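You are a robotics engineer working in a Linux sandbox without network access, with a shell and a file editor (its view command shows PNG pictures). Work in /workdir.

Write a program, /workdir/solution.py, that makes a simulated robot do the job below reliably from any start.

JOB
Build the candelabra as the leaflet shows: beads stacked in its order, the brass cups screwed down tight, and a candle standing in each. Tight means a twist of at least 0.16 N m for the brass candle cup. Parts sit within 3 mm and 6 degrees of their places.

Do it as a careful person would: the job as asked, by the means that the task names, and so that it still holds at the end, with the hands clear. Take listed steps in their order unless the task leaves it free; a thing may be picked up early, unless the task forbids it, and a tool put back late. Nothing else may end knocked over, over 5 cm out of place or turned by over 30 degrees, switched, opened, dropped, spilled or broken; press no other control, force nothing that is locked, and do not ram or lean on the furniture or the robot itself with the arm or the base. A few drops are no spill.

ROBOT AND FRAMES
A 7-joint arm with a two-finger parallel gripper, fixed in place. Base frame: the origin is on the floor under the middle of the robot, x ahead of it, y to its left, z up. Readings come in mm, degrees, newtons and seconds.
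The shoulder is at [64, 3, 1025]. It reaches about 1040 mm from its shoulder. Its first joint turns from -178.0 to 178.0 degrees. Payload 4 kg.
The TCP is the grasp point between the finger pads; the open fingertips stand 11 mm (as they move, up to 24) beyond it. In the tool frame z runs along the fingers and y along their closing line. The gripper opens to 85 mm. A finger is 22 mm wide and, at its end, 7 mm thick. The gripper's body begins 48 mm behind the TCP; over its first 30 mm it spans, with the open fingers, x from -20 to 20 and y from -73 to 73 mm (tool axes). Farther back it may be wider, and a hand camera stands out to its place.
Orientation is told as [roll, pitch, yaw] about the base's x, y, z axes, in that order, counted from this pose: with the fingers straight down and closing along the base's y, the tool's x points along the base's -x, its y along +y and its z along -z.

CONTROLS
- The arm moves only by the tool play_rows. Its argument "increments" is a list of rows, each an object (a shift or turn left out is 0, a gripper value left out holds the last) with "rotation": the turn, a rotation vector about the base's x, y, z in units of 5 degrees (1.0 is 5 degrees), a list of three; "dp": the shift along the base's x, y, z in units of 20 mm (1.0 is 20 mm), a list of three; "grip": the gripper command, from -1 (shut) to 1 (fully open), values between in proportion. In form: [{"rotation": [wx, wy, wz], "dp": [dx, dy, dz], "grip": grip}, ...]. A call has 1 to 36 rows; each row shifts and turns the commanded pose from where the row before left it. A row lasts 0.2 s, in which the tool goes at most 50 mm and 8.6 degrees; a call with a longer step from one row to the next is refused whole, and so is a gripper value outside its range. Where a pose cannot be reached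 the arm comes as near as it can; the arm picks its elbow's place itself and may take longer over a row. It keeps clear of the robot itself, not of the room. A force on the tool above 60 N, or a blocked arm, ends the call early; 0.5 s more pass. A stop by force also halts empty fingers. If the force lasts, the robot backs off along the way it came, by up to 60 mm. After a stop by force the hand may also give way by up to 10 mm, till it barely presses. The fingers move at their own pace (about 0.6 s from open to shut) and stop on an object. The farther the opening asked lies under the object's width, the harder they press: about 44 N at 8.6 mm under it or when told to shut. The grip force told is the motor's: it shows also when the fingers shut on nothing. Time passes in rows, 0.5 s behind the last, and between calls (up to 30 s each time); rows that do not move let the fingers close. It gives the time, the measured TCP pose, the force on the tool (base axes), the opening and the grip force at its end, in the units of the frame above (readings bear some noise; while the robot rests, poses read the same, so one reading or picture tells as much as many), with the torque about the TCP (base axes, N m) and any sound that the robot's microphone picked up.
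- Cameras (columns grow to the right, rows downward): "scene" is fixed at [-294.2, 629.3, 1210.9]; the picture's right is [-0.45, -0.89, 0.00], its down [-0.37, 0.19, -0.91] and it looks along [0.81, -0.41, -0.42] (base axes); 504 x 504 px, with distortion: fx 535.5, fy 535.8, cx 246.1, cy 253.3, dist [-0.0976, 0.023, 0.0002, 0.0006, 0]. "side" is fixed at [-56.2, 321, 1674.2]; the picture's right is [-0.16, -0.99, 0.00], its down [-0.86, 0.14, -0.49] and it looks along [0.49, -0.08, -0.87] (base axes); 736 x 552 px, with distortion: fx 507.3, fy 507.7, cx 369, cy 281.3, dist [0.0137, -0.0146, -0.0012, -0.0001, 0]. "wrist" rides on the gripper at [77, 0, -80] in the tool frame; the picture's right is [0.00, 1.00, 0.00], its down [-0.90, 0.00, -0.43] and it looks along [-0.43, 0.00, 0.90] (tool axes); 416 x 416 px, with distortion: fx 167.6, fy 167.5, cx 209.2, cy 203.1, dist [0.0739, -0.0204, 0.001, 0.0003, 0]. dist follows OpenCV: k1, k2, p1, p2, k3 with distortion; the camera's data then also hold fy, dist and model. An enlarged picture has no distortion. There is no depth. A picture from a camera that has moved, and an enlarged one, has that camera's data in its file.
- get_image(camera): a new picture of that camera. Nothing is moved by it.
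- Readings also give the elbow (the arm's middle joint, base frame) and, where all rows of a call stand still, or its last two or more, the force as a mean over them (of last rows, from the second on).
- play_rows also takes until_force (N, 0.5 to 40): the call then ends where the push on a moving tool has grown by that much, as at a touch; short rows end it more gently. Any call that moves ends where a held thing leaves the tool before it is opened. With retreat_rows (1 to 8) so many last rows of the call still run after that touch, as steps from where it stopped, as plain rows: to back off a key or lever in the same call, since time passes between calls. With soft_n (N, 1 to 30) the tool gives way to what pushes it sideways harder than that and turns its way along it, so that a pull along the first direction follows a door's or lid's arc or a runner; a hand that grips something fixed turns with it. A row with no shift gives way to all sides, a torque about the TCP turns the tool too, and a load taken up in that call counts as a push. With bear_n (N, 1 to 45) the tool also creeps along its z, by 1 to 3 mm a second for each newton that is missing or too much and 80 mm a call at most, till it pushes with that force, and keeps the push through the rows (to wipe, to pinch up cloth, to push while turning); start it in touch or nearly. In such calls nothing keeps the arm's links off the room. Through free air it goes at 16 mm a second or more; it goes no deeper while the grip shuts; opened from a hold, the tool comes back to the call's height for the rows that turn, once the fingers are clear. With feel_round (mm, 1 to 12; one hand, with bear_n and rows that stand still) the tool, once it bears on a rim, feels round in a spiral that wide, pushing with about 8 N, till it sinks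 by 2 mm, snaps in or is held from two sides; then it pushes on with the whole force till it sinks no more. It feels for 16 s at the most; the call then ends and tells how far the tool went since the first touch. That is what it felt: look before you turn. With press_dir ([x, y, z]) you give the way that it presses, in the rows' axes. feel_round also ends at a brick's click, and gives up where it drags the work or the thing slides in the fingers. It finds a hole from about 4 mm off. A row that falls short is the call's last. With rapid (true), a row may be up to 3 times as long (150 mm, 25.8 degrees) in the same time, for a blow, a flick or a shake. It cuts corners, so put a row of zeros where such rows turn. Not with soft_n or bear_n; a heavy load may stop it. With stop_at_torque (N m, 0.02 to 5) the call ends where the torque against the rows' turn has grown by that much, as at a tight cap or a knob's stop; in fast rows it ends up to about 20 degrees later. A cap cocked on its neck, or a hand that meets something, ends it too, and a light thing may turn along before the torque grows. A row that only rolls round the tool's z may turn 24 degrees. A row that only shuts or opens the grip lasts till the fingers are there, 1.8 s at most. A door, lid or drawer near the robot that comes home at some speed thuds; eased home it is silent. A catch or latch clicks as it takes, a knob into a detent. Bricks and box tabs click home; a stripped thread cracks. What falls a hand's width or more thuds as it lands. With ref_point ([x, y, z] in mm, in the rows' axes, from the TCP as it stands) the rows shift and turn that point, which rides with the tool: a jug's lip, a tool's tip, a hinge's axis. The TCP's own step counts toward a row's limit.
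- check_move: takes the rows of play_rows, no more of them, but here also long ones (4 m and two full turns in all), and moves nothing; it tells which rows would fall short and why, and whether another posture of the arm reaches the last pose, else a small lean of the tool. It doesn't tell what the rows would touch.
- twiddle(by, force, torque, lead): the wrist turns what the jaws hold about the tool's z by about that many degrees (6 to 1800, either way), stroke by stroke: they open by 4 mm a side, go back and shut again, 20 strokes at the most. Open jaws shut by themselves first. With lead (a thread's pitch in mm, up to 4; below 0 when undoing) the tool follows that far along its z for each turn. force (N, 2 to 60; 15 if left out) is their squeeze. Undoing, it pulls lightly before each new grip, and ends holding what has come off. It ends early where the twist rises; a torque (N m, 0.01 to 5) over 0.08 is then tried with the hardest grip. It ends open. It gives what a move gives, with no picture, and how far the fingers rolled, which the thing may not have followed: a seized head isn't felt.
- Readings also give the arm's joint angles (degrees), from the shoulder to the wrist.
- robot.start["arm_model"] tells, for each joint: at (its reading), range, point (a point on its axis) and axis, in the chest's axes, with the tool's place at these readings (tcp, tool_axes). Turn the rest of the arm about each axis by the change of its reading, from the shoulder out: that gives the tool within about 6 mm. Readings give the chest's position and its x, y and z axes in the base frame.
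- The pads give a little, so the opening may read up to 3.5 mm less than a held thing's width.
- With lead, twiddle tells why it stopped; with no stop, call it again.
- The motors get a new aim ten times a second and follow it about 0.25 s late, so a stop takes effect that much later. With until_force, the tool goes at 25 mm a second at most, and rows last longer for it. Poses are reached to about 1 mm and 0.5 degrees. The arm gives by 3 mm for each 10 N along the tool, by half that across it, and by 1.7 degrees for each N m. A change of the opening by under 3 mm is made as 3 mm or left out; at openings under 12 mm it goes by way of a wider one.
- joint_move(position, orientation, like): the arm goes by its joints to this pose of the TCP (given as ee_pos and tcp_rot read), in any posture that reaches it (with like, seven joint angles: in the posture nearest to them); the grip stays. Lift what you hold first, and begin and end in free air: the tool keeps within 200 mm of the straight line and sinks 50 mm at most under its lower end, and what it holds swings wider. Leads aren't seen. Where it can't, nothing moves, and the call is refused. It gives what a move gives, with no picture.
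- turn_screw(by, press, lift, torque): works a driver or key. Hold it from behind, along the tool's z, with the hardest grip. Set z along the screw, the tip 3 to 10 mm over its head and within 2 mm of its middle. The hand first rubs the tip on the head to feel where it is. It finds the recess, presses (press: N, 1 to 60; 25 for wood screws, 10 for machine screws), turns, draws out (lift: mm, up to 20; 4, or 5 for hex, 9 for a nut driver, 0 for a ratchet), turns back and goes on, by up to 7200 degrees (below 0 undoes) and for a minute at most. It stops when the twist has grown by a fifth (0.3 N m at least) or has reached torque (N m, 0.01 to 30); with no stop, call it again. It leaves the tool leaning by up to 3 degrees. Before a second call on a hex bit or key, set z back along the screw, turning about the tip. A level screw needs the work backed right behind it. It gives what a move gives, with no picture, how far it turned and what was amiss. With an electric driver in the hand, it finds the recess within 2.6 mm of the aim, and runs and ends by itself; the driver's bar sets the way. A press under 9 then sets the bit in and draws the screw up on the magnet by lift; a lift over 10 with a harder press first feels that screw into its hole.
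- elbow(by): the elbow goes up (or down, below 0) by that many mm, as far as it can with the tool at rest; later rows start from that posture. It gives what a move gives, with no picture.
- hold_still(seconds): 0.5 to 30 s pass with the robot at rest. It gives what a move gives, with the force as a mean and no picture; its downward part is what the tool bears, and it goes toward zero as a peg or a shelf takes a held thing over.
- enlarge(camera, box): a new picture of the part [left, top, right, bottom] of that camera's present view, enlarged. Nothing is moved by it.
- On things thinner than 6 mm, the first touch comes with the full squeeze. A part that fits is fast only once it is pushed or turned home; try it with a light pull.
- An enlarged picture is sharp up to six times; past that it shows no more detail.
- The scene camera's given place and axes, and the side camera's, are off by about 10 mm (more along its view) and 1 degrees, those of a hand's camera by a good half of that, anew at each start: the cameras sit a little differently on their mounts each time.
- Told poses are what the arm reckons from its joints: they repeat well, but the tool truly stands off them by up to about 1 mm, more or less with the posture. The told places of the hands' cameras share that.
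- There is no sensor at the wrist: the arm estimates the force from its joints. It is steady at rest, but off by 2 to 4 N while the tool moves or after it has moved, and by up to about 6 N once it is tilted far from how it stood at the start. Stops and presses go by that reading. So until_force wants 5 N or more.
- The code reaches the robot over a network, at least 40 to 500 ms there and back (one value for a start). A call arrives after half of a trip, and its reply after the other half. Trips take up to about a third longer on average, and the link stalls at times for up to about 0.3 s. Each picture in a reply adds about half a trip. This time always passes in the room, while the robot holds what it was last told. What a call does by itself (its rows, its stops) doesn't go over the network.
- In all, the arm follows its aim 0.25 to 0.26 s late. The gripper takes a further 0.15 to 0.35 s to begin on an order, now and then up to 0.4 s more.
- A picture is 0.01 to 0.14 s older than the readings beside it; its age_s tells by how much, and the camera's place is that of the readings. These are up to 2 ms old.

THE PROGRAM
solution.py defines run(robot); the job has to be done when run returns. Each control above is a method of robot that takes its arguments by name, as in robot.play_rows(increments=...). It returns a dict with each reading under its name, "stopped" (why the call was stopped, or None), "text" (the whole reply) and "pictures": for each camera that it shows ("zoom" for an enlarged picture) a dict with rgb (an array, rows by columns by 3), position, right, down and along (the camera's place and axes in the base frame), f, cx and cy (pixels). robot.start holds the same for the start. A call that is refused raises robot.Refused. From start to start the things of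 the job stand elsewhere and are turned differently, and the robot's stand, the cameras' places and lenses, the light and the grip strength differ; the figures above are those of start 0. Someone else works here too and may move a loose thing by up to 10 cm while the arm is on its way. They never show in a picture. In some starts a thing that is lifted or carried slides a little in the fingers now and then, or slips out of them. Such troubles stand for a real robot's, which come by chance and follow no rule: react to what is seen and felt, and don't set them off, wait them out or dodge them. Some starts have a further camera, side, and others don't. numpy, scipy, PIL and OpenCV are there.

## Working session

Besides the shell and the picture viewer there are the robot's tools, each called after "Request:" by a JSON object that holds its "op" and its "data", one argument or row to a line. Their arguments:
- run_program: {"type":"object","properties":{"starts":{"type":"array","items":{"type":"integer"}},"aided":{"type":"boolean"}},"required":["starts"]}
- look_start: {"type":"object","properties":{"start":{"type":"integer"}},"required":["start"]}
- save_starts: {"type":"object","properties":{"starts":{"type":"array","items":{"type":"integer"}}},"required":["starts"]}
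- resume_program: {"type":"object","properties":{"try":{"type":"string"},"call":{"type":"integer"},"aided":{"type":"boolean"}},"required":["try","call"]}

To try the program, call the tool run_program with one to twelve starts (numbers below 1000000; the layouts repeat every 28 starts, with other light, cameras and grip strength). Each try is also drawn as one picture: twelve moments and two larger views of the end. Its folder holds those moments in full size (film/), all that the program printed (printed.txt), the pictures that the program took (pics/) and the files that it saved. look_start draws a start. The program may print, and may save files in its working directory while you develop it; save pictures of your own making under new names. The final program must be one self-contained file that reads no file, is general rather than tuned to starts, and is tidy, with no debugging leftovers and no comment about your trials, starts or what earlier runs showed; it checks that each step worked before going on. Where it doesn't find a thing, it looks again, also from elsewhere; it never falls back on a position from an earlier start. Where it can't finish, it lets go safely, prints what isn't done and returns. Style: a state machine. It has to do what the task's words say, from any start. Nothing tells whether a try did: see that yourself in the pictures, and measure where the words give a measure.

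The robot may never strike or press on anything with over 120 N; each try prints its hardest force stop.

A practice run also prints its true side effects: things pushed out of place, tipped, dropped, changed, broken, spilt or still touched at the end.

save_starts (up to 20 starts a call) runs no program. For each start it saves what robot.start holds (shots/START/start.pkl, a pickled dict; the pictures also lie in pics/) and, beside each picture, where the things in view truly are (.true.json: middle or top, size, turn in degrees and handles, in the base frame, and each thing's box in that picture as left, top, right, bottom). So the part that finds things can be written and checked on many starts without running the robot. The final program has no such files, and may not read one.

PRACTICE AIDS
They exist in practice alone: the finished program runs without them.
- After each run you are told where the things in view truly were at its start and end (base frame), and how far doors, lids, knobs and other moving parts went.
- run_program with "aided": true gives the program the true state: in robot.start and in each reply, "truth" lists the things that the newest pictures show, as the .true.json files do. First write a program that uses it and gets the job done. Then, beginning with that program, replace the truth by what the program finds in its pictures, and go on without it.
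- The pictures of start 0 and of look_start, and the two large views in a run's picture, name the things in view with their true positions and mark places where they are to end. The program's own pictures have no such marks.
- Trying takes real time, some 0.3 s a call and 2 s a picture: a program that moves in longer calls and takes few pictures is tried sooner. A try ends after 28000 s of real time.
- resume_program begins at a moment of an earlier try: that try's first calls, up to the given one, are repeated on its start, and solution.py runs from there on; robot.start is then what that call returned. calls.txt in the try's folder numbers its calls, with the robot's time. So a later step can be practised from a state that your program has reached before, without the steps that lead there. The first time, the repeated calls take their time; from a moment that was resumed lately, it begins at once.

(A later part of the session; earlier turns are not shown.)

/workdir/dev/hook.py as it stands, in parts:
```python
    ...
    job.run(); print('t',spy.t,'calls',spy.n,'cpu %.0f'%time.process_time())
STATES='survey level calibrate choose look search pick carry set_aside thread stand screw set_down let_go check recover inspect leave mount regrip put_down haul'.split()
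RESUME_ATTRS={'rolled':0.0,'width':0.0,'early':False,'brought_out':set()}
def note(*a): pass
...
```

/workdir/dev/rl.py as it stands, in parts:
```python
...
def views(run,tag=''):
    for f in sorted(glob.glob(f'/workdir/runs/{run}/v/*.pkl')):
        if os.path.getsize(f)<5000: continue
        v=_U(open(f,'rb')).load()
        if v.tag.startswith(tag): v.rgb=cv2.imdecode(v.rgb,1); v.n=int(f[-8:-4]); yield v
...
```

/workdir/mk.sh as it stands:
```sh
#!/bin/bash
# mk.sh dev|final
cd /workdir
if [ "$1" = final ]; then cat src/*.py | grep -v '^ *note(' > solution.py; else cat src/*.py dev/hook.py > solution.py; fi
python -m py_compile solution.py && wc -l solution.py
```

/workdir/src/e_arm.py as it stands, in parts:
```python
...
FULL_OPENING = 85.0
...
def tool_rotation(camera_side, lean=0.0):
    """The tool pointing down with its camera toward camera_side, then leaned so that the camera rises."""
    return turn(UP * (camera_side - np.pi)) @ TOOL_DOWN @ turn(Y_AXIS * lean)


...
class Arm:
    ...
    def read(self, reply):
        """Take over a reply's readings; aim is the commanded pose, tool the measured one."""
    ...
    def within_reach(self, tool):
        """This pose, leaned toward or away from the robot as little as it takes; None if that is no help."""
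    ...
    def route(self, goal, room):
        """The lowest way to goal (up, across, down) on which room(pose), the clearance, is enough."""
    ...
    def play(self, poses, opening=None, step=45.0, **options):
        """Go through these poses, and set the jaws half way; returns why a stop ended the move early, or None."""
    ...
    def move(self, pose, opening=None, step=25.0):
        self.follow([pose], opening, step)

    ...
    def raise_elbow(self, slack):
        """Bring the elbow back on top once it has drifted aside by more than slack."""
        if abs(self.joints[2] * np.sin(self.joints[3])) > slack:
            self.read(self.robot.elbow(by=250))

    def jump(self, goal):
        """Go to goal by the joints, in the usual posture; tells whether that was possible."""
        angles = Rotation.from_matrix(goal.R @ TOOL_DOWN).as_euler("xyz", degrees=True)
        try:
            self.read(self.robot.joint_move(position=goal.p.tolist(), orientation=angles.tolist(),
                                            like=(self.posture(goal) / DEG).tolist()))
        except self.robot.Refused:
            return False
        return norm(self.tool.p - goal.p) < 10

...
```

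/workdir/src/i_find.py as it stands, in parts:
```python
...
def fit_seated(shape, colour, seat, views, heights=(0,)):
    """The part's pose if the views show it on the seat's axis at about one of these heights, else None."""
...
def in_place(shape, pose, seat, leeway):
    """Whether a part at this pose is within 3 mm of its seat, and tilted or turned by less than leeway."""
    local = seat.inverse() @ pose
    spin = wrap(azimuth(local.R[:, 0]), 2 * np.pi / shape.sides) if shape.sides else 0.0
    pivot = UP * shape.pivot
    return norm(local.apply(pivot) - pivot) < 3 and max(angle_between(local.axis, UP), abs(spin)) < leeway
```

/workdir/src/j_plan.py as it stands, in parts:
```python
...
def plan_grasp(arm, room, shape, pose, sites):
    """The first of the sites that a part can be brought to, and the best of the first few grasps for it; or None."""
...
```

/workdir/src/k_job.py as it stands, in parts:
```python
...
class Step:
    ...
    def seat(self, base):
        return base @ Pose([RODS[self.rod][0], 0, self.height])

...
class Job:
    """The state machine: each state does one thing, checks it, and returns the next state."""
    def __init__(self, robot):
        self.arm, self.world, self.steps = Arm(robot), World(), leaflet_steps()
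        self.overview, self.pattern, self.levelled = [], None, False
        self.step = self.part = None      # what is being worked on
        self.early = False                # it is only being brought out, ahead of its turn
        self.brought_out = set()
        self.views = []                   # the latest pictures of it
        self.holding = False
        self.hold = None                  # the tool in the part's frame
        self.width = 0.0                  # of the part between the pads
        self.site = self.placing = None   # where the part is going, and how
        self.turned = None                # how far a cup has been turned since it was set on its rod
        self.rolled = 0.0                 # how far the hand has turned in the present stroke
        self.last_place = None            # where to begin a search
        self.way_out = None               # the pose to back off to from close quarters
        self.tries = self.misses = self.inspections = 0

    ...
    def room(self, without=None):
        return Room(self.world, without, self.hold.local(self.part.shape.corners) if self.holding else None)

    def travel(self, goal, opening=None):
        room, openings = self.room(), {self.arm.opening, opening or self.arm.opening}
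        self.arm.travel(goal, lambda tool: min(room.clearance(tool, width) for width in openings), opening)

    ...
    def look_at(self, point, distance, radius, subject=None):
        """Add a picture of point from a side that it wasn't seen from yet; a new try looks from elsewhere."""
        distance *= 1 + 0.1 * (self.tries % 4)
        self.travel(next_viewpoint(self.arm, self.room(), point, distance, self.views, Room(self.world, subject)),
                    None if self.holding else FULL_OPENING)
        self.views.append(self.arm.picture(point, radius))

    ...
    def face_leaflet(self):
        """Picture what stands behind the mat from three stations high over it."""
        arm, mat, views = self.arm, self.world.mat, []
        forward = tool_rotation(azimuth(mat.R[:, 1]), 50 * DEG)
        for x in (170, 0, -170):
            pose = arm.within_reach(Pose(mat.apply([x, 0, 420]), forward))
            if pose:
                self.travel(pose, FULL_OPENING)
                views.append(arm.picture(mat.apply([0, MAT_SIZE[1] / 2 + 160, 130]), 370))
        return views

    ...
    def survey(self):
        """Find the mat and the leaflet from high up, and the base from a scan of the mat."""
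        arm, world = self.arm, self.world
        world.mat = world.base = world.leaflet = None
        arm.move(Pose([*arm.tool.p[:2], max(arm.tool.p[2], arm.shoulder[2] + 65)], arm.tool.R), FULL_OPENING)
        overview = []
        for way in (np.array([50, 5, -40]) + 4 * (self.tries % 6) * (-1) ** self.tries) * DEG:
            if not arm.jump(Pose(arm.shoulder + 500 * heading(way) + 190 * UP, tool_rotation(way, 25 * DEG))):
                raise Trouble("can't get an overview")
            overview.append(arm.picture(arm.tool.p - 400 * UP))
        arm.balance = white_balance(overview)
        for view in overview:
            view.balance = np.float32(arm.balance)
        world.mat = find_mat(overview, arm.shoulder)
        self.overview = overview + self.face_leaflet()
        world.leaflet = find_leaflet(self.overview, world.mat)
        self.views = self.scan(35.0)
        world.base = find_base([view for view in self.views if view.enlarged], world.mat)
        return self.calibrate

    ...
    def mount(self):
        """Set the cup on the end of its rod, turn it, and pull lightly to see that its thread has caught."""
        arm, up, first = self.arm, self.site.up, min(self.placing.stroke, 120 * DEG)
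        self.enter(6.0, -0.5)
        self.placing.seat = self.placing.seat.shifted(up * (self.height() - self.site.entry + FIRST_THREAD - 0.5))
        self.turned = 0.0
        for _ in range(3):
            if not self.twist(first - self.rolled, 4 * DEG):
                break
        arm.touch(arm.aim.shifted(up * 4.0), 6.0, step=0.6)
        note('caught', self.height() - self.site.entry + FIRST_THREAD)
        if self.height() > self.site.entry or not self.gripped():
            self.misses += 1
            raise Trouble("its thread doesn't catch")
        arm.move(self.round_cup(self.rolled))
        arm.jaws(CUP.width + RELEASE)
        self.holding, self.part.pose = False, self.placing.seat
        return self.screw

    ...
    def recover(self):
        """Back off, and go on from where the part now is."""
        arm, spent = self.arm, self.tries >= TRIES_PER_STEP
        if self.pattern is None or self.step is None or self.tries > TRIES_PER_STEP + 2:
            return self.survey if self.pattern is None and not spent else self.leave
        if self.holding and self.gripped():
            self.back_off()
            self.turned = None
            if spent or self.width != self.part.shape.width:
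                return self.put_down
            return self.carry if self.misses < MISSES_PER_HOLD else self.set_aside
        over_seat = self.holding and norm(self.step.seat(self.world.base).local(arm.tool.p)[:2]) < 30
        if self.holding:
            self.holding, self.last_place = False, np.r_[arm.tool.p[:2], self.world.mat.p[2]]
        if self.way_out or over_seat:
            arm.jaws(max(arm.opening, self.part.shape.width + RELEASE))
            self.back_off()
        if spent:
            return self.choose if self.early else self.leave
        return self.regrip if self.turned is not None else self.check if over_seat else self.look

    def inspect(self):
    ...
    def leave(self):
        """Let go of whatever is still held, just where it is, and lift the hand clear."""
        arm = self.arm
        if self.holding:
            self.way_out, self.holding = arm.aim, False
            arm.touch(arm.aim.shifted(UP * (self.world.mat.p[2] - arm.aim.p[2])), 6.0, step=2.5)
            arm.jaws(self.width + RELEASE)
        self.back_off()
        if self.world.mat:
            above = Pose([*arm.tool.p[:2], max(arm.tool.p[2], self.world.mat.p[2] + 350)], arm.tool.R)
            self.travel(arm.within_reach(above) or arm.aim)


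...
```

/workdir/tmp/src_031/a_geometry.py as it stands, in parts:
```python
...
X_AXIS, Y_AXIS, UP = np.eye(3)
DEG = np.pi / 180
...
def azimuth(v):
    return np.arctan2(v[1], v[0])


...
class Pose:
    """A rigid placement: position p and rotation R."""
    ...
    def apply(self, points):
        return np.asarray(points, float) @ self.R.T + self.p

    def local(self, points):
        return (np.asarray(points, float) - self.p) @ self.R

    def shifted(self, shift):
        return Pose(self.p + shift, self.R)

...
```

```bash
cd /workdir && python3 - <<'E'
s=open('src/e_arm.py').read()
s=s.replace('''        for _ in range(3):
            self.raise_elbow(35 * DEG)
            stop = self.play(self.route(goal, room), opening)
''','''        for _ in range(3):
            self.raise_elbow(35 * DEG)
            if abs(self.joints[2]) > 110 * DEG:
                self.untwist(room)
            stop = self.play(self.route(goal, room), opening)
''')
s=s.replace('''    def jump(self, goal):
''','''    def untwist(self, room):
        """Rise, and return to the usual posture from one in which the upper arm has swung half round."""
        high = self.within_reach(self.raised(self.shoulder[2] + 150))
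        if high and not self.play(self.route(high, room)):
            self.jump(high)

    def raised(self, height):
        """The present pose, brought up to this height if it is lower."""
        return self.aim.shifted(UP * max(0.0, height - self.aim.p[2]))

    def jump(self, goal):
''')
open('src/e_arm.py','w').write(s)
s=open('src/k_job.py').read()
s=s.replace('''        forward = tool_rotation(azimuth(mat.R[:, 1]), 50 * DEG)
        for x in (170, 0, -170):
            pose = arm.within_reach(Pose(mat.apply([x, 0, 420]), forward))
            if pose:
                self.travel(pose, FULL_OPENING)
                views.append(''','''        forward = tool_rotation(azimuth(mat.R[:, 1]), 50 * DEG)
        for x in (170, 0, -170):
            pose = arm.within_reach(Pose(mat.apply([x, mat.local(arm.shoulder)[1] + 610, 420]), forward))
            if pose and arm.jump(pose):
                views.append(''')
s=s.replace('''arm.move(Pose([*arm.tool.p[:2], max(arm.tool.p[2], arm.shoulder[2] + 65)], arm.tool.R), FULL_OPENING)''','''arm.move(arm.raised(arm.shoulder[2] + 65), FULL_OPENING)''')
s=s.replace('''            above = Pose([*arm.tool.p[:2], max(arm.tool.p[2], self.world.mat.p[2] + 350)], arm.tool.R)
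            self.travel(arm.within_reach(above) or arm.aim)''','''            self.travel(arm.within_reach(arm.raised(self.world.mat.p[2] + 350)) or arm.aim)''')
s=s.replace('''        self.holding = False
        self.hold = None ''','''        self.holding = False
        self.fallen = False               # a part has fallen, and may have struck the stacks
        self.hold = None ''')
s=s.replace('''            self.holding, self.last_place = False, np.r_[arm.tool.p[:2], self.world.mat.p[2]]
''','''            self.holding, self.fallen, self.last_place = False, True, np.r_[arm.tool.p[:2], self.world.mat.p[2]]
''')
s=s.replace('''        return self.regrip if self.turned is not None else self.check if over_seat else self.look
''','''        if self.turned is not None:
            return self.regrip
        return self.check if over_seat else self.review if self.fallen else self.look

    def review(self):
        """See whether a fallen part has turned the topmost bead of a stack; such a bead is set right first."""
        self.fallen = False
        for step in {step.rod: step for step in self.steps if step.done}.values():
            part, shape, site = step.part, step.shape, step.site(self.world.base)
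            if not shape.sides:
                continue
            seat, self.views = site.poses[0], []
            for _ in range(2):
                self.look_at(seat.p, 170 + 2 * shape.size, 2 * shape.size, part)
            pose = fit_seated(shape, part.colour, seat, self.views)
            if pose and not in_place(shape, pose, seat, 5 * DEG) and plan_grasp(
                    self.arm, self.room(part), shape, pose, [site]):
                self.step, self.part, self.early, part.pose, part.placed = step, part, False, pose, False
                return self.pick
        return self.look
''')
open('src/k_job.py','w').write(s)
s=open('dev/hook.py').read()
s=s.replace("STATES='survey level","STATES='survey review level").replace("'rolled':0.0,","'rolled':0.0,'fallen':False,")
open('dev/hook.py','w').write(s)
E
cat > dev/extra.py <<'E'
def choose(self):
    print('q',np.round(self.arm.joints/DEG),'leaflet',self.world.mat.local(self.world.leaflet.p).round(),round(azimuth(self.world.leaflet.R[:,0])/DEG-azimuth(self.world.mat.R[:,0])/DEG),'parts',sum(bool(p.pose) for p in self.world.parts))
    self.steps.clear()
    return None
Job.choose=choose
E
./mk.sh dev; awk 'length>120' src/*.py
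```

```text
2322 solution.py
    note('held', *[x for _, f in accounts for x in (round(f.score), f.support, np.r_[view.tool.R.T @ (f.pose.p - expected.p), y @ f.pose.offset_from(expected)[3:] / DEG].round(1))])
        note('base', world.base.p, world.base.axis, azimuth(world.base.R[:, 0]) / DEG, 'mount', arm.mount.offset_from(Pose()) / [1, 1, 1, DEG, DEG, DEG])
        note('grasp', grasp.cost, np.degrees(np.arctan2(grasp.hold.axis[1], -grasp.hold.axis[2])), grasp.hold.p, self.site.entry)
```

Request:
{"op": "run_program", "data": {
  "starts": [134,167,150,152,163,149,147,164,159,161,151,157]
}}

```text
start 134: the program ran to its end; ended at 60 s after 47 calls; force stops 0; side effects: none; picture: runs/039_start134/film.png
truly, at the start (base frame, mm): candelabra base middle [435.0, 440.0, 827.0], turned 140.0 degrees; teal cone bead middle [358.0, 202.0, 761.0], turned -130.0 degrees; yellow ball bead middle [665.0, 242.0, 763.0], turned -2.0 degrees; red disc bead middle [184.0, 542.0, 757.0], turned -157.0 degrees; purple hexagon bead middle [581.0, 145.0, 759.0], turned -46.0 degrees; pink ball bead middle [316.0, 303.0, 763.0], turned 88.0 degrees; green cube bead middle [635.0, 65.0, 762.0], turned 7.0 degrees; orange disc bead middle [267.0, 351.0, 757.0], turned -143.0 degrees; blue ball bead middle [167.0, 418.0, 763.0], turned -13.0 degrees; red cone bead middle [755.0, 204.0, 761.0], turned 157.0 degrees; yellow cube bead middle [323.0, 145.0, 753.0], turned 75.0 degrees; blue disc bead middle [409.0, 127.0, 756.0], turned -52.0 degrees; white hexagon bead middle [295.0, 631.0, 759.0], turned -171.0 degrees; candle middle [408.0, 252.0, 805.0], turned -43.0 degrees; candle middle [448.0, 214.0, 805.0], turned -43.0 degrees; candle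 middle [488.0, 176.0, 805.0], turned -43.0 degrees
truly, at the end (base frame, mm): candelabra base middle [435.0, 440.0, 827.0], turned 140.0 degrees; teal cone bead middle [358.0, 202.0, 761.0], turned -130.0 degrees; yellow ball bead middle [665.0, 242.0, 763.0], turned -2.0 degrees; red disc bead middle [184.0, 542.0, 757.0], turned -157.0 degrees; purple hexagon bead middle [581.0, 145.0, 759.0], turned -46.0 degrees; pink ball bead middle [316.0, 303.0, 763.0], turned 88.0 degrees; green cube bead middle [635.0, 65.0, 762.0], turned 7.0 degrees; orange disc bead middle [267.0, 351.0, 757.0], turned -143.0 degrees; blue ball bead middle [167.0, 418.0, 763.0], turned -13.0 degrees; red cone bead middle [755.0, 204.0, 761.0], turned 157.0 degrees; yellow cube bead middle [323.0, 145.0, 753.0], turned 75.0 degrees; blue disc bead middle [409.0, 127.0, 756.0], turned -52.0 degrees; white hexagon bead middle [295.0, 631.0, 759.0], turned -171.0 degrees; candle middle [408.0, 252.0, 805.0], turned -43.0 degrees; candle middle [448.0, 214.0, 805.0], turned -43.0 degrees; candle middle [488.0, 176.0, 805.0], turned -43.0 degrees
q [ 20.  48. -35.  62.   5.  78.  95.] leaflet [149. 320. 133.] 5 parts 18
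The candelabra is built.
t 59.9 calls 47 cpu 33

start 167: the program ran to its end; ended at 68 s after 49 calls; force stops 0; side effects: none; picture: runs/039_start167/film.png
truly, at the start (base frame, mm): candelabra base middle [619.0, 72.0, 827.0], turned 94.0 degrees; teal cone bead middle [454.0, -308.0, 761.0], turned 94.0 degrees; yellow ball bead middle [452.0, -444.0, 754.0], turned -139.0 degrees; red disc bead middle [346.0, 260.0, 756.0], turned -5.0 degrees; purple hexagon bead middle [632.0, -229.0, 759.0], turned 64.0 degrees; pink ball bead middle [441.0, 374.0, 763.0], turned 90.0 degrees; green cube bead middle [495.0, -68.0, 762.0], turned 72.0 degrees; orange disc bead middle [384.0, 167.0, 757.0], turned -179.0 degrees; blue ball bead middle [647.0, 344.0, 763.0], turned 70.0 degrees; red cone bead middle [536.0, -342.0, 761.0], turned -78.0 degrees; yellow cube bead middle [469.0, 426.0, 758.0], turned 93.0 degrees; blue disc bead middle [351.0, -62.0, 757.0], turned 59.0 degrees; white hexagon bead middle [492.0, 72.0, 759.0], turned -152.0 degrees; candle middle [431.0, -42.0, 805.0], turned -91.0 degrees; candle middle [431.0, -97.0, 805.0], turned -91.0 degrees; candle middle [430.0, -152.0, 805.0], turned -91.0 degrees
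truly, at the end (base frame, mm): candelabra base middle [619.0, 72.0, 827.0], turned 94.0 degrees; teal cone bead middle [454.0, -308.0, 761.0], turned 94.0 degrees; yellow ball bead middle [452.0, -444.0, 754.0], turned -139.0 degrees; red disc bead middle [346.0, 260.0, 756.0], turned -5.0 degrees; purple hexagon bead middle [632.0, -229.0, 759.0], turned 64.0 degrees; pink ball bead middle [441.0, 374.0, 763.0], turned 90.0 degrees; green cube bead middle [495.0, -68.0, 762.0], turned 72.0 degrees; orange disc bead middle [384.0, 167.0, 757.0], turned -179.0 degrees; blue ball bead middle [647.0, 344.0, 763.0], turned 70.0 degrees; red cone bead middle [536.0, -342.0, 761.0], turned -78.0 degrees; yellow cube bead middle [469.0, 426.0, 758.0], turned 93.0 degrees; blue disc bead middle [351.0, -62.0, 757.0], turned 59.0 degrees; white hexagon bead middle [492.0, 72.0, 759.0], turned -152.0 degrees; candle middle [431.0, -42.0, 805.0], turned -91.0 degrees; candle middle [431.0, -97.0, 805.0], turned -91.0 degrees; candle middle [430.0, -152.0, 805.0], turned -91.0 degrees
q [ 17.  63. -16.  24.  25. 111.  78.] leaflet [ 31. 302. 133.] -8 parts 18
The candelabra is built.
t 67.4 calls 49 cpu 31

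start 150: the program ran to its end; ended at 64 s after 47 calls; force stops 0; side effects: none; picture: runs/039_start150/film.png
truly, at the start (base frame, mm): candelabra base middle [601.0, 315.0, 827.0], turned -59.0 degrees; teal cone bead middle [497.0, 234.0, 761.0], turned -14.0 degrees; yellow ball bead middle [773.0, 155.0, 763.0], turned -29.0 degrees; red disc bead middle [337.0, 434.0, 757.0], turned -118.0 degrees; purple hexagon bead middle [715.0, 18.0, 759.0], turned 3.0 degrees; pink ball bead middle [132.0, 342.0, 754.0], turned 53.0 degrees; green cube bead middle [573.0, -80.0, 762.0], turned 170.0 degrees; orange disc bead middle [267.0, 651.0, 757.0], turned -43.0 degrees; blue ball bead middle [298.0, 271.0, 763.0], turned -141.0 degrees; red cone bead middle [590.0, 85.0, 761.0], turned -75.0 degrees; yellow cube bead middle [212.0, 541.0, 762.0], turned -6.0 degrees; blue disc bead middle [440.0, 85.0, 757.0], turned 52.0 degrees; white hexagon bead middle [149.0, 531.0, 759.0], turned -135.0 degrees; candle middle [437.0, 207.0, 805.0], turned -49.0 degrees; candle middle [473.0, 165.0, 805.0], turned -49.0 degrees; candle middle [509.0, 124.0, 805.0], turned -49.0 degrees
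truly, at the end (base frame, mm): candelabra base middle [601.0, 315.0, 827.0], turned -59.0 degrees; teal cone bead middle [497.0, 234.0, 761.0], turned -14.0 degrees; yellow ball bead middle [773.0, 155.0, 763.0], turned -29.0 degrees; red disc bead middle [337.0, 434.0, 757.0], turned -118.0 degrees; purple hexagon bead middle [715.0, 18.0, 759.0], turned 3.0 degrees; pink ball bead middle [132.0, 342.0, 754.0], turned 53.0 degrees; green cube bead middle [573.0, -80.0, 762.0], turned 170.0 degrees; orange disc bead middle [267.0, 651.0, 757.0], turned -43.0 degrees; blue ball bead middle [298.0, 271.0, 763.0], turned -141.0 degrees; red cone bead middle [590.0, 85.0, 761.0], turned -75.0 degrees; yellow cube bead middle [212.0, 541.0, 762.0], turned -6.0 degrees; blue disc bead middle [440.0, 85.0, 757.0], turned 52.0 degrees; white hexagon bead middle [149.0, 531.0, 759.0], turned -135.0 degrees; candle middle [437.0, 207.0, 805.0], turned -49.0 degrees; candle middle [473.0, 165.0, 805.0], turned -49.0 degrees; candle middle [509.0, 124.0, 805.0], turned -49.0 degrees
q [ 41.  53.  -7.  45.  25.  89. 115.] leaflet [-14. 330. 133.] 10 parts 18
The candelabra is built.
t 63.6 calls 47 cpu 33

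start 152: the program ran to its end; ended at 78 s after 46 calls; force stops 0; side effects: none; picture: runs/039_start152/film.png
truly, at the start (base frame, mm): candelabra base middle [582.0, 376.0, 827.0], turned 138.0 degrees; teal cone bead middle [531.0, 278.0, 761.0], turned 147.0 degrees; yellow ball bead middle [600.0, 233.0, 763.0], turned 13.0 degrees; red disc bead middle [233.0, 397.0, 757.0], turned -126.0 degrees; purple hexagon bead middle [406.0, 361.0, 759.0], turned 32.0 degrees; pink ball bead middle [119.0, 518.0, 763.0], turned 128.0 degrees; green cube bead middle [729.0, 212.0, 762.0], turned -40.0 degrees; orange disc bead middle [328.0, 656.0, 757.0], turned 71.0 degrees; blue ball bead middle [579.0, 583.0, 754.0], turned -153.0 degrees; red cone bead middle [372.0, 299.0, 761.0], turned 132.0 degrees; yellow cube bead middle [166.0, 447.0, 762.0], turned -91.0 degrees; blue disc bead middle [433.0, 205.0, 757.0], turned -61.0 degrees; white hexagon bead middle [487.0, 579.0, 759.0], turned -67.0 degrees; candle middle [441.0, 287.0, 805.0], turned -44.0 degrees; candle middle [481.0, 249.0, 805.0], turned -44.0 degrees; candle middle [520.0, 211.0, 805.0], turned -44.0 degrees
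truly, at the end (base frame, mm): candelabra base middle [582.0, 376.0, 827.0], turned 138.0 degrees; teal cone bead middle [531.0, 278.0, 761.0], turned 147.0 degrees; yellow ball bead middle [600.0, 233.0, 763.0], turned 13.0 degrees; red disc bead middle [233.0, 397.0, 757.0], turned -126.0 degrees; purple hexagon bead middle [406.0, 361.0, 759.0], turned 32.0 degrees; pink ball bead middle [119.0, 518.0, 763.0], turned 128.0 degrees; green cube bead middle [729.0, 212.0, 762.0], turned -40.0 degrees; orange disc bead middle [328.0, 656.0, 757.0], turned 71.0 degrees; blue ball bead middle [579.0, 583.0, 754.0], turned -153.0 degrees; red cone bead middle [372.0, 299.0, 761.0], turned 132.0 degrees; yellow cube bead middle [166.0, 447.0, 762.0], turned -91.0 degrees; blue disc bead middle [433.0, 205.0, 757.0], turned -61.0 degrees; white hexagon bead middle [487.0, 579.0, 759.0], turned -67.0 degrees; candle middle [441.0, 287.0, 805.0], turned -44.0 degrees; candle middle [481.0, 249.0, 805.0], turned -44.0 degrees; candle middle [520.0, 211.0, 805.0], turned -44.0 degrees
q [ 50.  55.  -8.  40.  26.  92. 117.] leaflet [107. 342. 133.] 3 parts 18
The candelabra is built.
t 76.9 calls 46 cpu 35

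start 163: the program ran to its end; ended at 70 s after 47 calls; force stops 0; side effects: none; picture: runs/039_start163/film.png
truly, at the start (base frame, mm): candelabra base middle [501.0, 366.0, 827.0], turned 141.0 degrees; teal cone bead middle [431.0, 257.0, 761.0], turned 61.0 degrees; yellow ball bead middle [735.0, 90.0, 763.0], turned 130.0 degrees; red disc bead middle [196.0, 635.0, 755.0], turned 24.0 degrees; purple hexagon bead middle [775.0, 139.0, 759.0], turned -22.0 degrees; pink ball bead middle [304.0, 599.0, 763.0], turned 9.0 degrees; green cube bead middle [707.0, 230.0, 762.0], turned -83.0 degrees; orange disc bead middle [100.0, 487.0, 757.0], turned 141.0 degrees; blue ball bead middle [134.0, 546.0, 763.0], turned 166.0 degrees; red cone bead middle [518.0, 218.0, 761.0], turned 59.0 degrees; yellow cube bead middle [323.0, 132.0, 755.0], turned -43.0 degrees; blue disc bead middle [553.0, -42.0, 757.0], turned -77.0 degrees; white hexagon bead middle [333.0, 366.0, 759.0], turned -169.0 degrees; candle middle [418.0, 195.0, 805.0], turned -43.0 degrees; candle middle [458.0, 157.0, 805.0], turned -43.0 degrees; candle middle [499.0, 120.0, 805.0], turned -43.0 degrees
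truly, at the end (base frame, mm): candelabra base middle [501.0, 366.0, 827.0], turned 141.0 degrees; teal cone bead middle [431.0, 257.0, 761.0], turned 61.0 degrees; yellow ball bead middle [735.0, 90.0, 763.0], turned 130.0 degrees; red disc bead middle [196.0, 635.0, 755.0], turned 24.0 degrees; purple hexagon bead middle [775.0, 139.0, 759.0], turned -22.0 degrees; pink ball bead middle [304.0, 599.0, 763.0], turned 9.0 degrees; green cube bead middle [707.0, 230.0, 762.0], turned -83.0 degrees; orange disc bead middle [100.0, 487.0, 757.0], turned 141.0 degrees; blue ball bead middle [134.0, 546.0, 763.0], turned 166.0 degrees; red cone bead middle [518.0, 218.0, 761.0], turned 59.0 degrees; yellow cube bead middle [323.0, 132.0, 755.0], turned -43.0 degrees; blue disc bead middle [553.0, -42.0, 757.0], turned -77.0 degrees; white hexagon bead middle [333.0, 366.0, 759.0], turned -169.0 degrees; candle middle [418.0, 195.0, 805.0], turned -43.0 degrees; candle middle [458.0, 157.0, 805.0], turned -43.0 degrees; candle middle [499.0, 120.0, 805.0], turned -43.0 degrees
q [ 46.  46. -23.  60.  34.  87.  60.] leaflet [-63. 328. 133.] -3 parts 18
The candelabra is built.
t 69.3 calls 47 cpu 34

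start 149: the program ran to its end; ended at 65 s after 47 calls; force stops 0; side effects: none; picture: runs/039_start149/film.png
truly, at the start (base frame, mm): candelabra base middle [428.0, 436.0, 827.0], turned 140.0 degrees; teal cone bead middle [764.0, 99.0, 761.0], turned 155.0 degrees; yellow ball bead middle [656.0, 183.0, 763.0], turned -14.0 degrees; red disc bead middle [296.0, 297.0, 757.0], turned -148.0 degrees; purple hexagon bead middle [697.0, 243.0, 759.0], turned 43.0 degrees; pink ball bead middle [408.0, 587.0, 763.0], turned 177.0 degrees; green cube bead middle [769.0, 218.0, 762.0], turned 110.0 degrees; orange disc bead middle [288.0, 681.0, 757.0], turned -165.0 degrees; blue ball bead middle [470.0, 549.0, 763.0], turned 156.0 degrees; red cone bead middle [658.0, -10.0, 761.0], turned -133.0 degrees; yellow cube bead middle [352.0, 256.0, 762.0], turned 3.0 degrees; blue disc bead middle [608.0, 132.0, 757.0], turned -89.0 degrees; white hexagon bead middle [150.0, 436.0, 759.0], turned -103.0 degrees; candle middle [425.0, 242.0, 805.0], turned -44.0 degrees; candle middle [465.0, 203.0, 805.0], turned -44.0 degrees; candle middle [504.0, 165.0, 805.0], turned -44.0 degrees
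truly, at the end (base frame, mm): candelabra base middle [428.0, 436.0, 827.0], turned 140.0 degrees; teal cone bead middle [764.0, 99.0, 761.0], turned 155.0 degrees; yellow ball bead middle [656.0, 183.0, 763.0], turned -14.0 degrees; red disc bead middle [296.0, 297.0, 757.0], turned -148.0 degrees; purple hexagon bead middle [697.0, 243.0, 759.0], turned 43.0 degrees; pink ball bead middle [408.0, 587.0, 763.0], turned 177.0 degrees; green cube bead middle [769.0, 218.0, 762.0], turned 110.0 degrees; orange disc bead middle [288.0, 681.0, 757.0], turned -165.0 degrees; blue ball bead middle [470.0, 549.0, 763.0], turned 156.0 degrees; red cone bead middle [658.0, -10.0, 761.0], turned -133.0 degrees; yellow cube bead middle [352.0, 256.0, 762.0], turned 3.0 degrees; blue disc bead middle [608.0, 132.0, 757.0], turned -89.0 degrees; white hexagon bead middle [150.0, 436.0, 759.0], turned -103.0 degrees; candle middle [425.0, 242.0, 805.0], turned -44.0 degrees; candle middle [465.0, 203.0, 805.0], turned -44.0 degrees; candle middle [504.0, 165.0, 805.0], turned -44.0 degrees
q [ 60.  45. -19.  64.  32.  83. 105.] leaflet [ 34. 338. 133.] 8 parts 18
The candelabra is built.
t 64.4 calls 47 cpu 33

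start 147: the program ran to its end; ended at 77 s after 47 calls; force stops 0; side effects: none; picture: runs/039_start147/film.png
truly, at the start (base frame, mm): candelabra base middle [651.0, -33.0, 827.0], turned -90.0 degrees; teal cone bead middle [545.0, -140.0, 761.0], turned -175.0 degrees; yellow ball bead middle [730.0, -228.0, 763.0], turned 18.0 degrees; red disc bead middle [581.0, 189.0, 757.0], turned -50.0 degrees; purple hexagon bead middle [645.0, -390.0, 759.0], turned 71.0 degrees; pink ball bead middle [744.0, -29.0, 763.0], turned -91.0 degrees; green cube bead middle [432.0, -429.0, 762.0], turned -14.0 degrees; orange disc bead middle [658.0, 266.0, 757.0], turned 86.0 degrees; blue ball bead middle [653.0, 182.0, 763.0], turned -155.0 degrees; red cone bead middle [526.0, -374.0, 761.0], turned 100.0 degrees; yellow cube bead middle [567.0, 97.0, 762.0], turned 158.0 degrees; blue disc bead middle [469.0, -298.0, 757.0], turned 107.0 degrees; white hexagon bead middle [633.0, 381.0, 755.0], turned -73.0 degrees; candle middle [491.0, -87.0, 805.0], turned -90.0 degrees; candle middle [491.0, -142.0, 805.0], turned -90.0 degrees; candle middle [491.0, -197.0, 805.0], turned -90.0 degrees
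truly, at the end (base frame, mm): candelabra base middle [651.0, -33.0, 827.0], turned -90.0 degrees; teal cone bead middle [545.0, -140.0, 761.0], turned -175.0 degrees; yellow ball bead middle [730.0, -228.0, 763.0], turned 18.0 degrees; red disc bead middle [581.0, 189.0, 757.0], turned -50.0 degrees; purple hexagon bead middle [645.0, -390.0, 759.0], turned 71.0 degrees; pink ball bead middle [744.0, -29.0, 763.0], turned -91.0 degrees; green cube bead middle [432.0, -429.0, 762.0], turned -14.0 degrees; orange disc bead middle [658.0, 266.0, 757.0], turned 86.0 degrees; blue ball bead middle [653.0, 182.0, 763.0], turned -155.0 degrees; red cone bead middle [526.0, -374.0, 761.0], turned 100.0 degrees; yellow cube bead middle [567.0, 97.0, 762.0], turned 158.0 degrees; blue disc bead middle [469.0, -298.0, 757.0], turned 107.0 degrees; white hexagon bead middle [633.0, 381.0, 755.0], turned -73.0 degrees; candle middle [491.0, -87.0, 805.0], turned -90.0 degrees; candle middle [491.0, -142.0, 805.0], turned -90.0 degrees; candle middle [491.0, -197.0, 805.0], turned -90.0 degrees
q [  7.  47. -12.  59.  28.  83. 109.] leaflet [-56. 293. 133.] 2 parts 18
The candelabra is built.
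t 76.7 calls 47 cpu 35

start 164: the program ran to its end; ended at 63 s after 47 calls; force stops 0; side effects: none; picture: runs/039_start164/film.png
truly, at the start (base frame, mm): candelabra base middle [606.0, 249.0, 827.0], turned -43.0 degrees; teal cone bead middle [795.0, -89.0, 761.0], turned -74.0 degrees; yellow ball bead middle [872.0, -36.0, 763.0], turned -150.0 degrees; red disc bead middle [265.0, 204.0, 752.0], turned -8.0 degrees; purple hexagon bead middle [817.0, 34.0, 759.0], turned 135.0 degrees; pink ball bead middle [427.0, 347.0, 763.0], turned 84.0 degrees; green cube bead middle [855.0, 113.0, 762.0], turned -63.0 degrees; orange disc bead middle [331.0, 530.0, 757.0], turned -115.0 degrees; blue ball bead middle [601.0, 378.0, 763.0], turned 162.0 degrees; red cone bead middle [678.0, -142.0, 761.0], turned 148.0 degrees; yellow cube bead middle [214.0, 410.0, 762.0], turned 14.0 degrees; blue disc bead middle [691.0, 36.0, 757.0], turned 37.0 degrees; white hexagon bead middle [197.0, 288.0, 758.0], turned 130.0 degrees; candle middle [538.0, 94.0, 805.0], turned -43.0 degrees; candle middle [578.0, 57.0, 805.0], turned -43.0 degrees; candle middle [618.0, 19.0, 805.0], turned -43.0 degrees
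truly, at the end (base frame, mm): candelabra base middle [606.0, 249.0, 827.0], turned -43.0 degrees; teal cone bead middle [795.0, -89.0, 761.0], turned -74.0 degrees; yellow ball bead middle [872.0, -36.0, 763.0], turned -150.0 degrees; red disc bead middle [265.0, 204.0, 752.0], turned -8.0 degrees; purple hexagon bead middle [817.0, 34.0, 759.0], turned 135.0 degrees; pink ball bead middle [427.0, 347.0, 763.0], turned 84.0 degrees; green cube bead middle [855.0, 113.0, 762.0], turned -63.0 degrees; orange disc bead middle [331.0, 530.0, 757.0], turned -115.0 degrees; blue ball bead middle [601.0, 378.0, 763.0], turned 162.0 degrees; red cone bead middle [678.0, -142.0, 761.0], turned 148.0 degrees; yellow cube bead middle [214.0, 410.0, 762.0], turned 14.0 degrees; blue disc bead middle [691.0, 36.0, 757.0], turned 37.0 degrees; white hexagon bead middle [197.0, 288.0, 758.0], turned 130.0 degrees; candle middle [538.0, 94.0, 805.0], turned -43.0 degrees; candle middle [578.0, 57.0, 805.0], turned -43.0 degrees; candle middle [618.0, 19.0, 805.0], turned -43.0 degrees
q [ 31.  52. -22.  54.  36.  87. 107.] leaflet [-123.  311.  133.] 3 parts 18
The candelabra is built.
t 62.5 calls 47 cpu 37

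start 159: the program ran to its end; ended at 191 s after 112 calls; force stops 0; side effects: none; picture: runs/039_start159/film.png
truly, at the start (base frame, mm): candelabra base middle [539.0, 589.0, 825.0], turned 129.0 degrees; teal cone bead middle [757.0, 303.0, 761.0], turned 20.0 degrees; yellow ball bead middle [786.0, 194.0, 763.0], turned 22.0 degrees; red disc bead middle [196.0, 449.0, 757.0], turned -7.0 degrees; purple hexagon bead middle [694.0, 194.0, 759.0], turned 6.0 degrees; pink ball bead middle [344.0, 505.0, 763.0], turned 8.0 degrees; green cube bead middle [660.0, 286.0, 762.0], turned -57.0 degrees; orange disc bead middle [247.0, 643.0, 757.0], turned -62.0 degrees; blue ball bead middle [308.0, 407.0, 763.0], turned 5.0 degrees; red cone bead middle [707.0, 78.0, 761.0], turned 96.0 degrees; yellow cube bead middle [113.0, 480.0, 755.0], turned 140.0 degrees; blue disc bead middle [457.0, 438.0, 757.0], turned -138.0 degrees; white hexagon bead middle [269.0, 346.0, 756.0], turned -59.0 degrees; candle middle [472.0, 276.0, 805.0], turned -45.0 degrees; candle middle [511.0, 237.0, 805.0], turned -45.0 degrees; candle middle [550.0, 198.0, 805.0], turned -45.0 degrees
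truly, at the end (base frame, mm): candelabra base middle [538.0, 589.0, 825.0], turned 130.0 degrees; teal cone bead middle [757.0, 303.0, 761.0], turned 20.0 degrees; yellow ball bead middle [786.0, 194.0, 763.0], turned 22.0 degrees; red disc bead middle [196.0, 449.0, 757.0], turned -7.0 degrees; purple hexagon bead middle [694.0, 194.0, 759.0], turned 6.0 degrees; pink ball bead middle [344.0, 505.0, 763.0], turned 8.0 degrees; green cube bead middle [660.0, 286.0, 762.0], turned -57.0 degrees; orange disc bead middle [247.0, 643.0, 757.0], turned -62.0 degrees; blue ball bead middle [308.0, 407.0, 763.0], turned 5.0 degrees; red cone bead middle [707.0, 78.0, 761.0], turned 96.0 degrees; yellow cube bead middle [113.0, 480.0, 755.0], turned 140.0 degrees; blue disc bead middle [457.0, 438.0, 757.0], turned -137.0 degrees; white hexagon bead middle [269.0, 346.0, 756.0], turned -59.0 degrees; candle middle [472.0, 276.0, 805.0], turned -45.0 degrees; candle middle [511.0, 237.0, 805.0], turned -45.0 degrees; candle middle [550.0, 198.0, 805.0], turned -45.0 degrees
[1] survey, at the start: stopped in row 1: the arm was blocked (arm near the robot's body); the commanded pose is now the measured one
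[2] survey, at the start: stopped in row 1: the arm was blocked (arm near the robot's body); the commanded pose is now the measured one
[3] survey, at the start: stopped in row 1: the arm was blocked (arm near the robot's body); the commanded pose is now the measured one
[4] survey, at the start: stopped in row 1: the arm was blocked (arm near the robot's body); the commanded pose is now the measured one
[5] survey, at the start: stopped in row 1: the arm was blocked (arm near the robot's body); the commanded pose is now the measured one
[6] survey, at the start: stopped in row 1: the arm was blocked (arm near the robot's body); the commanded pose is now the measured one
[7] survey, at the start: stopped in row 1: the arm was blocked (arm near the robot's body); the commanded pose is now the measured one
[8] survey, at the start: stopped in row 1: the arm was blocked (arm near the robot's body); the commanded pose is now the measured one
[9] survey, at the start: stopped in row 1: the arm was blocked (arm near the robot's body); the commanded pose is now the measured one
q [ 69.  50.  15.  52.   5.  67. 125.] leaflet [ 55. 361. 133.] -5 parts 18
The candelabra is built.
t 191.1 calls 112 cpu 76

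start 161: the program ran to its end; ended at 72 s after 48 calls; force stops 0; side effects: none; picture: runs/039_start161/film.png
truly, at the start (base frame, mm): candelabra base middle [602.0, 365.0, 827.0], turned -43.0 degrees; teal cone bead middle [923.0, 90.0, 761.0], turned 72.0 degrees; yellow ball bead middle [833.0, 81.0, 763.0], turned 53.0 degrees; red disc bead middle [472.0, 138.0, 757.0], turned -126.0 degrees; purple hexagon bead middle [633.0, 161.0, 759.0], turned -38.0 degrees; pink ball bead middle [347.0, 326.0, 763.0], turned 50.0 degrees; green cube bead middle [808.0, 148.0, 762.0], turned -44.0 degrees; orange disc bead middle [296.0, 432.0, 757.0], turned 3.0 degrees; blue ball bead middle [428.0, 313.0, 763.0], turned -72.0 degrees; red cone bead middle [542.0, 19.0, 759.0], turned 118.0 degrees; yellow cube bead middle [260.0, 382.0, 762.0], turned 142.0 degrees; blue disc bead middle [787.0, -29.0, 757.0], turned 61.0 degrees; white hexagon bead middle [437.0, 210.0, 759.0], turned -148.0 degrees; candle middle [559.0, 132.0, 805.0], turned -44.0 degrees; candle middle [598.0, 94.0, 805.0], turned -44.0 degrees; candle middle [637.0, 55.0, 805.0], turned -44.0 degrees
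truly, at the end (base frame, mm): candelabra base middle [602.0, 365.0, 827.0], turned -43.0 degrees; teal cone bead middle [923.0, 90.0, 761.0], turned 72.0 degrees; yellow ball bead middle [833.0, 81.0, 763.0], turned 53.0 degrees; red disc bead middle [472.0, 138.0, 757.0], turned -126.0 degrees; purple hexagon bead middle [633.0, 161.0, 759.0], turned -38.0 degrees; pink ball bead middle [347.0, 326.0, 763.0], turned 50.0 degrees; green cube bead middle [808.0, 148.0, 762.0], turned -44.0 degrees; orange disc bead middle [296.0, 432.0, 757.0], turned 3.0 degrees; blue ball bead middle [428.0, 313.0, 763.0], turned -72.0 degrees; red cone bead middle [542.0, 19.0, 759.0], turned 118.0 degrees; yellow cube bead middle [260.0, 382.0, 762.0], turned 142.0 degrees; blue disc bead middle [787.0, -29.0, 757.0], turned 61.0 degrees; white hexagon bead middle [437.0, 210.0, 759.0], turned -148.0 degrees; candle middle [559.0, 132.0, 805.0], turned -44.0 degrees; candle middle [598.0, 94.0, 805.0], turned -44.0 degrees; candle middle [637.0, 55.0, 805.0], turned -44.0 degrees
q [ 17.  58.  -5.  32. -15.  94. 102.] leaflet [-50. 286. 133.] 0 parts 18
The candelabra is built.
t 72.1 calls 48 cpu 30

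start 151: the program ran to its end; ended at 63 s after 47 calls; force stops 0; side effects: none; picture: runs/039_start151/film.png
truly, at the start (base frame, mm): candelabra base middle [572.0, 347.0, 827.0], turned 149.0 degrees; teal cone bead middle [666.0, 65.0, 761.0], turned 48.0 degrees; yellow ball bead middle [678.0, 136.0, 763.0], turned -50.0 degrees; red disc bead middle [115.0, 467.0, 757.0], turned -123.0 degrees; purple hexagon bead middle [421.0, 309.0, 759.0], turned 38.0 degrees; pink ball bead middle [373.0, 512.0, 763.0], turned -56.0 degrees; green cube bead middle [797.0, 187.0, 762.0], turned -169.0 degrees; orange disc bead middle [242.0, 642.0, 757.0], turned 99.0 degrees; blue ball bead middle [472.0, 562.0, 763.0], turned 8.0 degrees; red cone bead middle [387.0, 159.0, 759.0], turned -169.0 degrees; yellow cube bead middle [111.0, 576.0, 758.0], turned 43.0 degrees; blue disc bead middle [653.0, -19.0, 757.0], turned 160.0 degrees; white hexagon bead middle [249.0, 286.0, 755.0], turned -140.0 degrees; candle middle [437.0, 240.0, 805.0], turned -45.0 degrees; candle middle [476.0, 202.0, 805.0], turned -45.0 degrees; candle middle [515.0, 163.0, 805.0], turned -45.0 degrees
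truly, at the end (base frame, mm): candelabra base middle [572.0, 347.0, 827.0], turned 149.0 degrees; teal cone bead middle [666.0, 65.0, 761.0], turned 48.0 degrees; yellow ball bead middle [678.0, 136.0, 763.0], turned -50.0 degrees; red disc bead middle [115.0, 467.0, 757.0], turned -123.0 degrees; purple hexagon bead middle [421.0, 309.0, 759.0], turned 38.0 degrees; pink ball bead middle [373.0, 512.0, 763.0], turned -56.0 degrees; green cube bead middle [797.0, 187.0, 762.0], turned -169.0 degrees; orange disc bead middle [242.0, 642.0, 757.0], turned 99.0 degrees; blue ball bead middle [472.0, 562.0, 763.0], turned 8.0 degrees; red cone bead middle [387.0, 159.0, 759.0], turned -169.0 degrees; yellow cube bead middle [111.0, 576.0, 758.0], turned 43.0 degrees; blue disc bead middle [653.0, -19.0, 757.0], turned 160.0 degrees; white hexagon bead middle [249.0, 286.0, 755.0], turned -140.0 degrees; candle middle [437.0, 240.0, 805.0], turned -45.0 degrees; candle middle [476.0, 202.0, 805.0], turned -45.0 degrees; candle middle [515.0, 163.0, 805.0], turned -45.0 degrees
q [ 38.  55. -38.  50.  48.  93. 104.] leaflet [ 12. 297. 133.] -1 parts 18
The candelabra is built.
t 63.1 calls 47 cpu 36

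start 157: the program ran to its end; ended at 81 s after 46 calls; force stops 0; side effects: none; picture: runs/039_start157/film.png
truly, at the start (base frame, mm): candelabra base middle [545.0, 456.0, 827.0], turned 101.0 degrees; teal cone bead middle [748.0, 280.0, 761.0], turned -19.0 degrees; yellow ball bead middle [606.0, 218.0, 763.0], turned -129.0 degrees; red disc bead middle [421.0, 307.0, 757.0], turned 136.0 degrees; purple hexagon bead middle [664.0, 193.0, 759.0], turned -36.0 degrees; pink ball bead middle [176.0, 616.0, 763.0], turned -102.0 degrees; green cube bead middle [504.0, 144.0, 762.0], turned 54.0 degrees; orange disc bead middle [269.0, 464.0, 757.0], turned -87.0 degrees; blue ball bead middle [327.0, 605.0, 763.0], turned 145.0 degrees; red cone bead middle [579.0, 24.0, 759.0], turned 27.0 degrees; yellow cube bead middle [267.0, 375.0, 762.0], turned 19.0 degrees; blue disc bead middle [434.0, 171.0, 756.0], turned -152.0 degrees; white hexagon bead middle [225.0, 535.0, 759.0], turned 47.0 degrees; candle middle [463.0, 266.0, 805.0], turned -44.0 degrees; candle middle [502.0, 228.0, 805.0], turned -44.0 degrees; candle middle [542.0, 189.0, 805.0], turned -44.0 degrees
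truly, at the end (base frame, mm): candelabra base middle [545.0, 456.0, 827.0], turned 101.0 degrees; teal cone bead middle [748.0, 280.0, 761.0], turned -19.0 degrees; yellow ball bead middle [606.0, 218.0, 763.0], turned -129.0 degrees; red disc bead middle [421.0, 307.0, 757.0], turned 136.0 degrees; purple hexagon bead middle [664.0, 193.0, 759.0], turned -36.0 degrees; pink ball bead middle [176.0, 616.0, 763.0], turned -102.0 degrees; green cube bead middle [504.0, 144.0, 762.0], turned 54.0 degrees; orange disc bead middle [269.0, 464.0, 757.0], turned -87.0 degrees; blue ball bead middle [327.0, 605.0, 763.0], turned 145.0 degrees; red cone bead middle [579.0, 24.0, 759.0], turned 27.0 degrees; yellow cube bead middle [267.0, 375.0, 762.0], turned 19.0 degrees; blue disc bead middle [434.0, 171.0, 756.0], turned -152.0 degrees; white hexagon bead middle [225.0, 535.0, 759.0], turned 47.0 degrees; candle middle [463.0, 266.0, 805.0], turned -44.0 degrees; candle middle [502.0, 228.0, 805.0], turned -44.0 degrees; candle middle [542.0, 189.0, 805.0], turned -44.0 degrees
q [ 57.  64.  -8.  25.  27.  97. 120.] leaflet [-97. 357. 133.] -5 parts 18
The candelabra is built.
t 80.2 calls 46 cpu 32
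```

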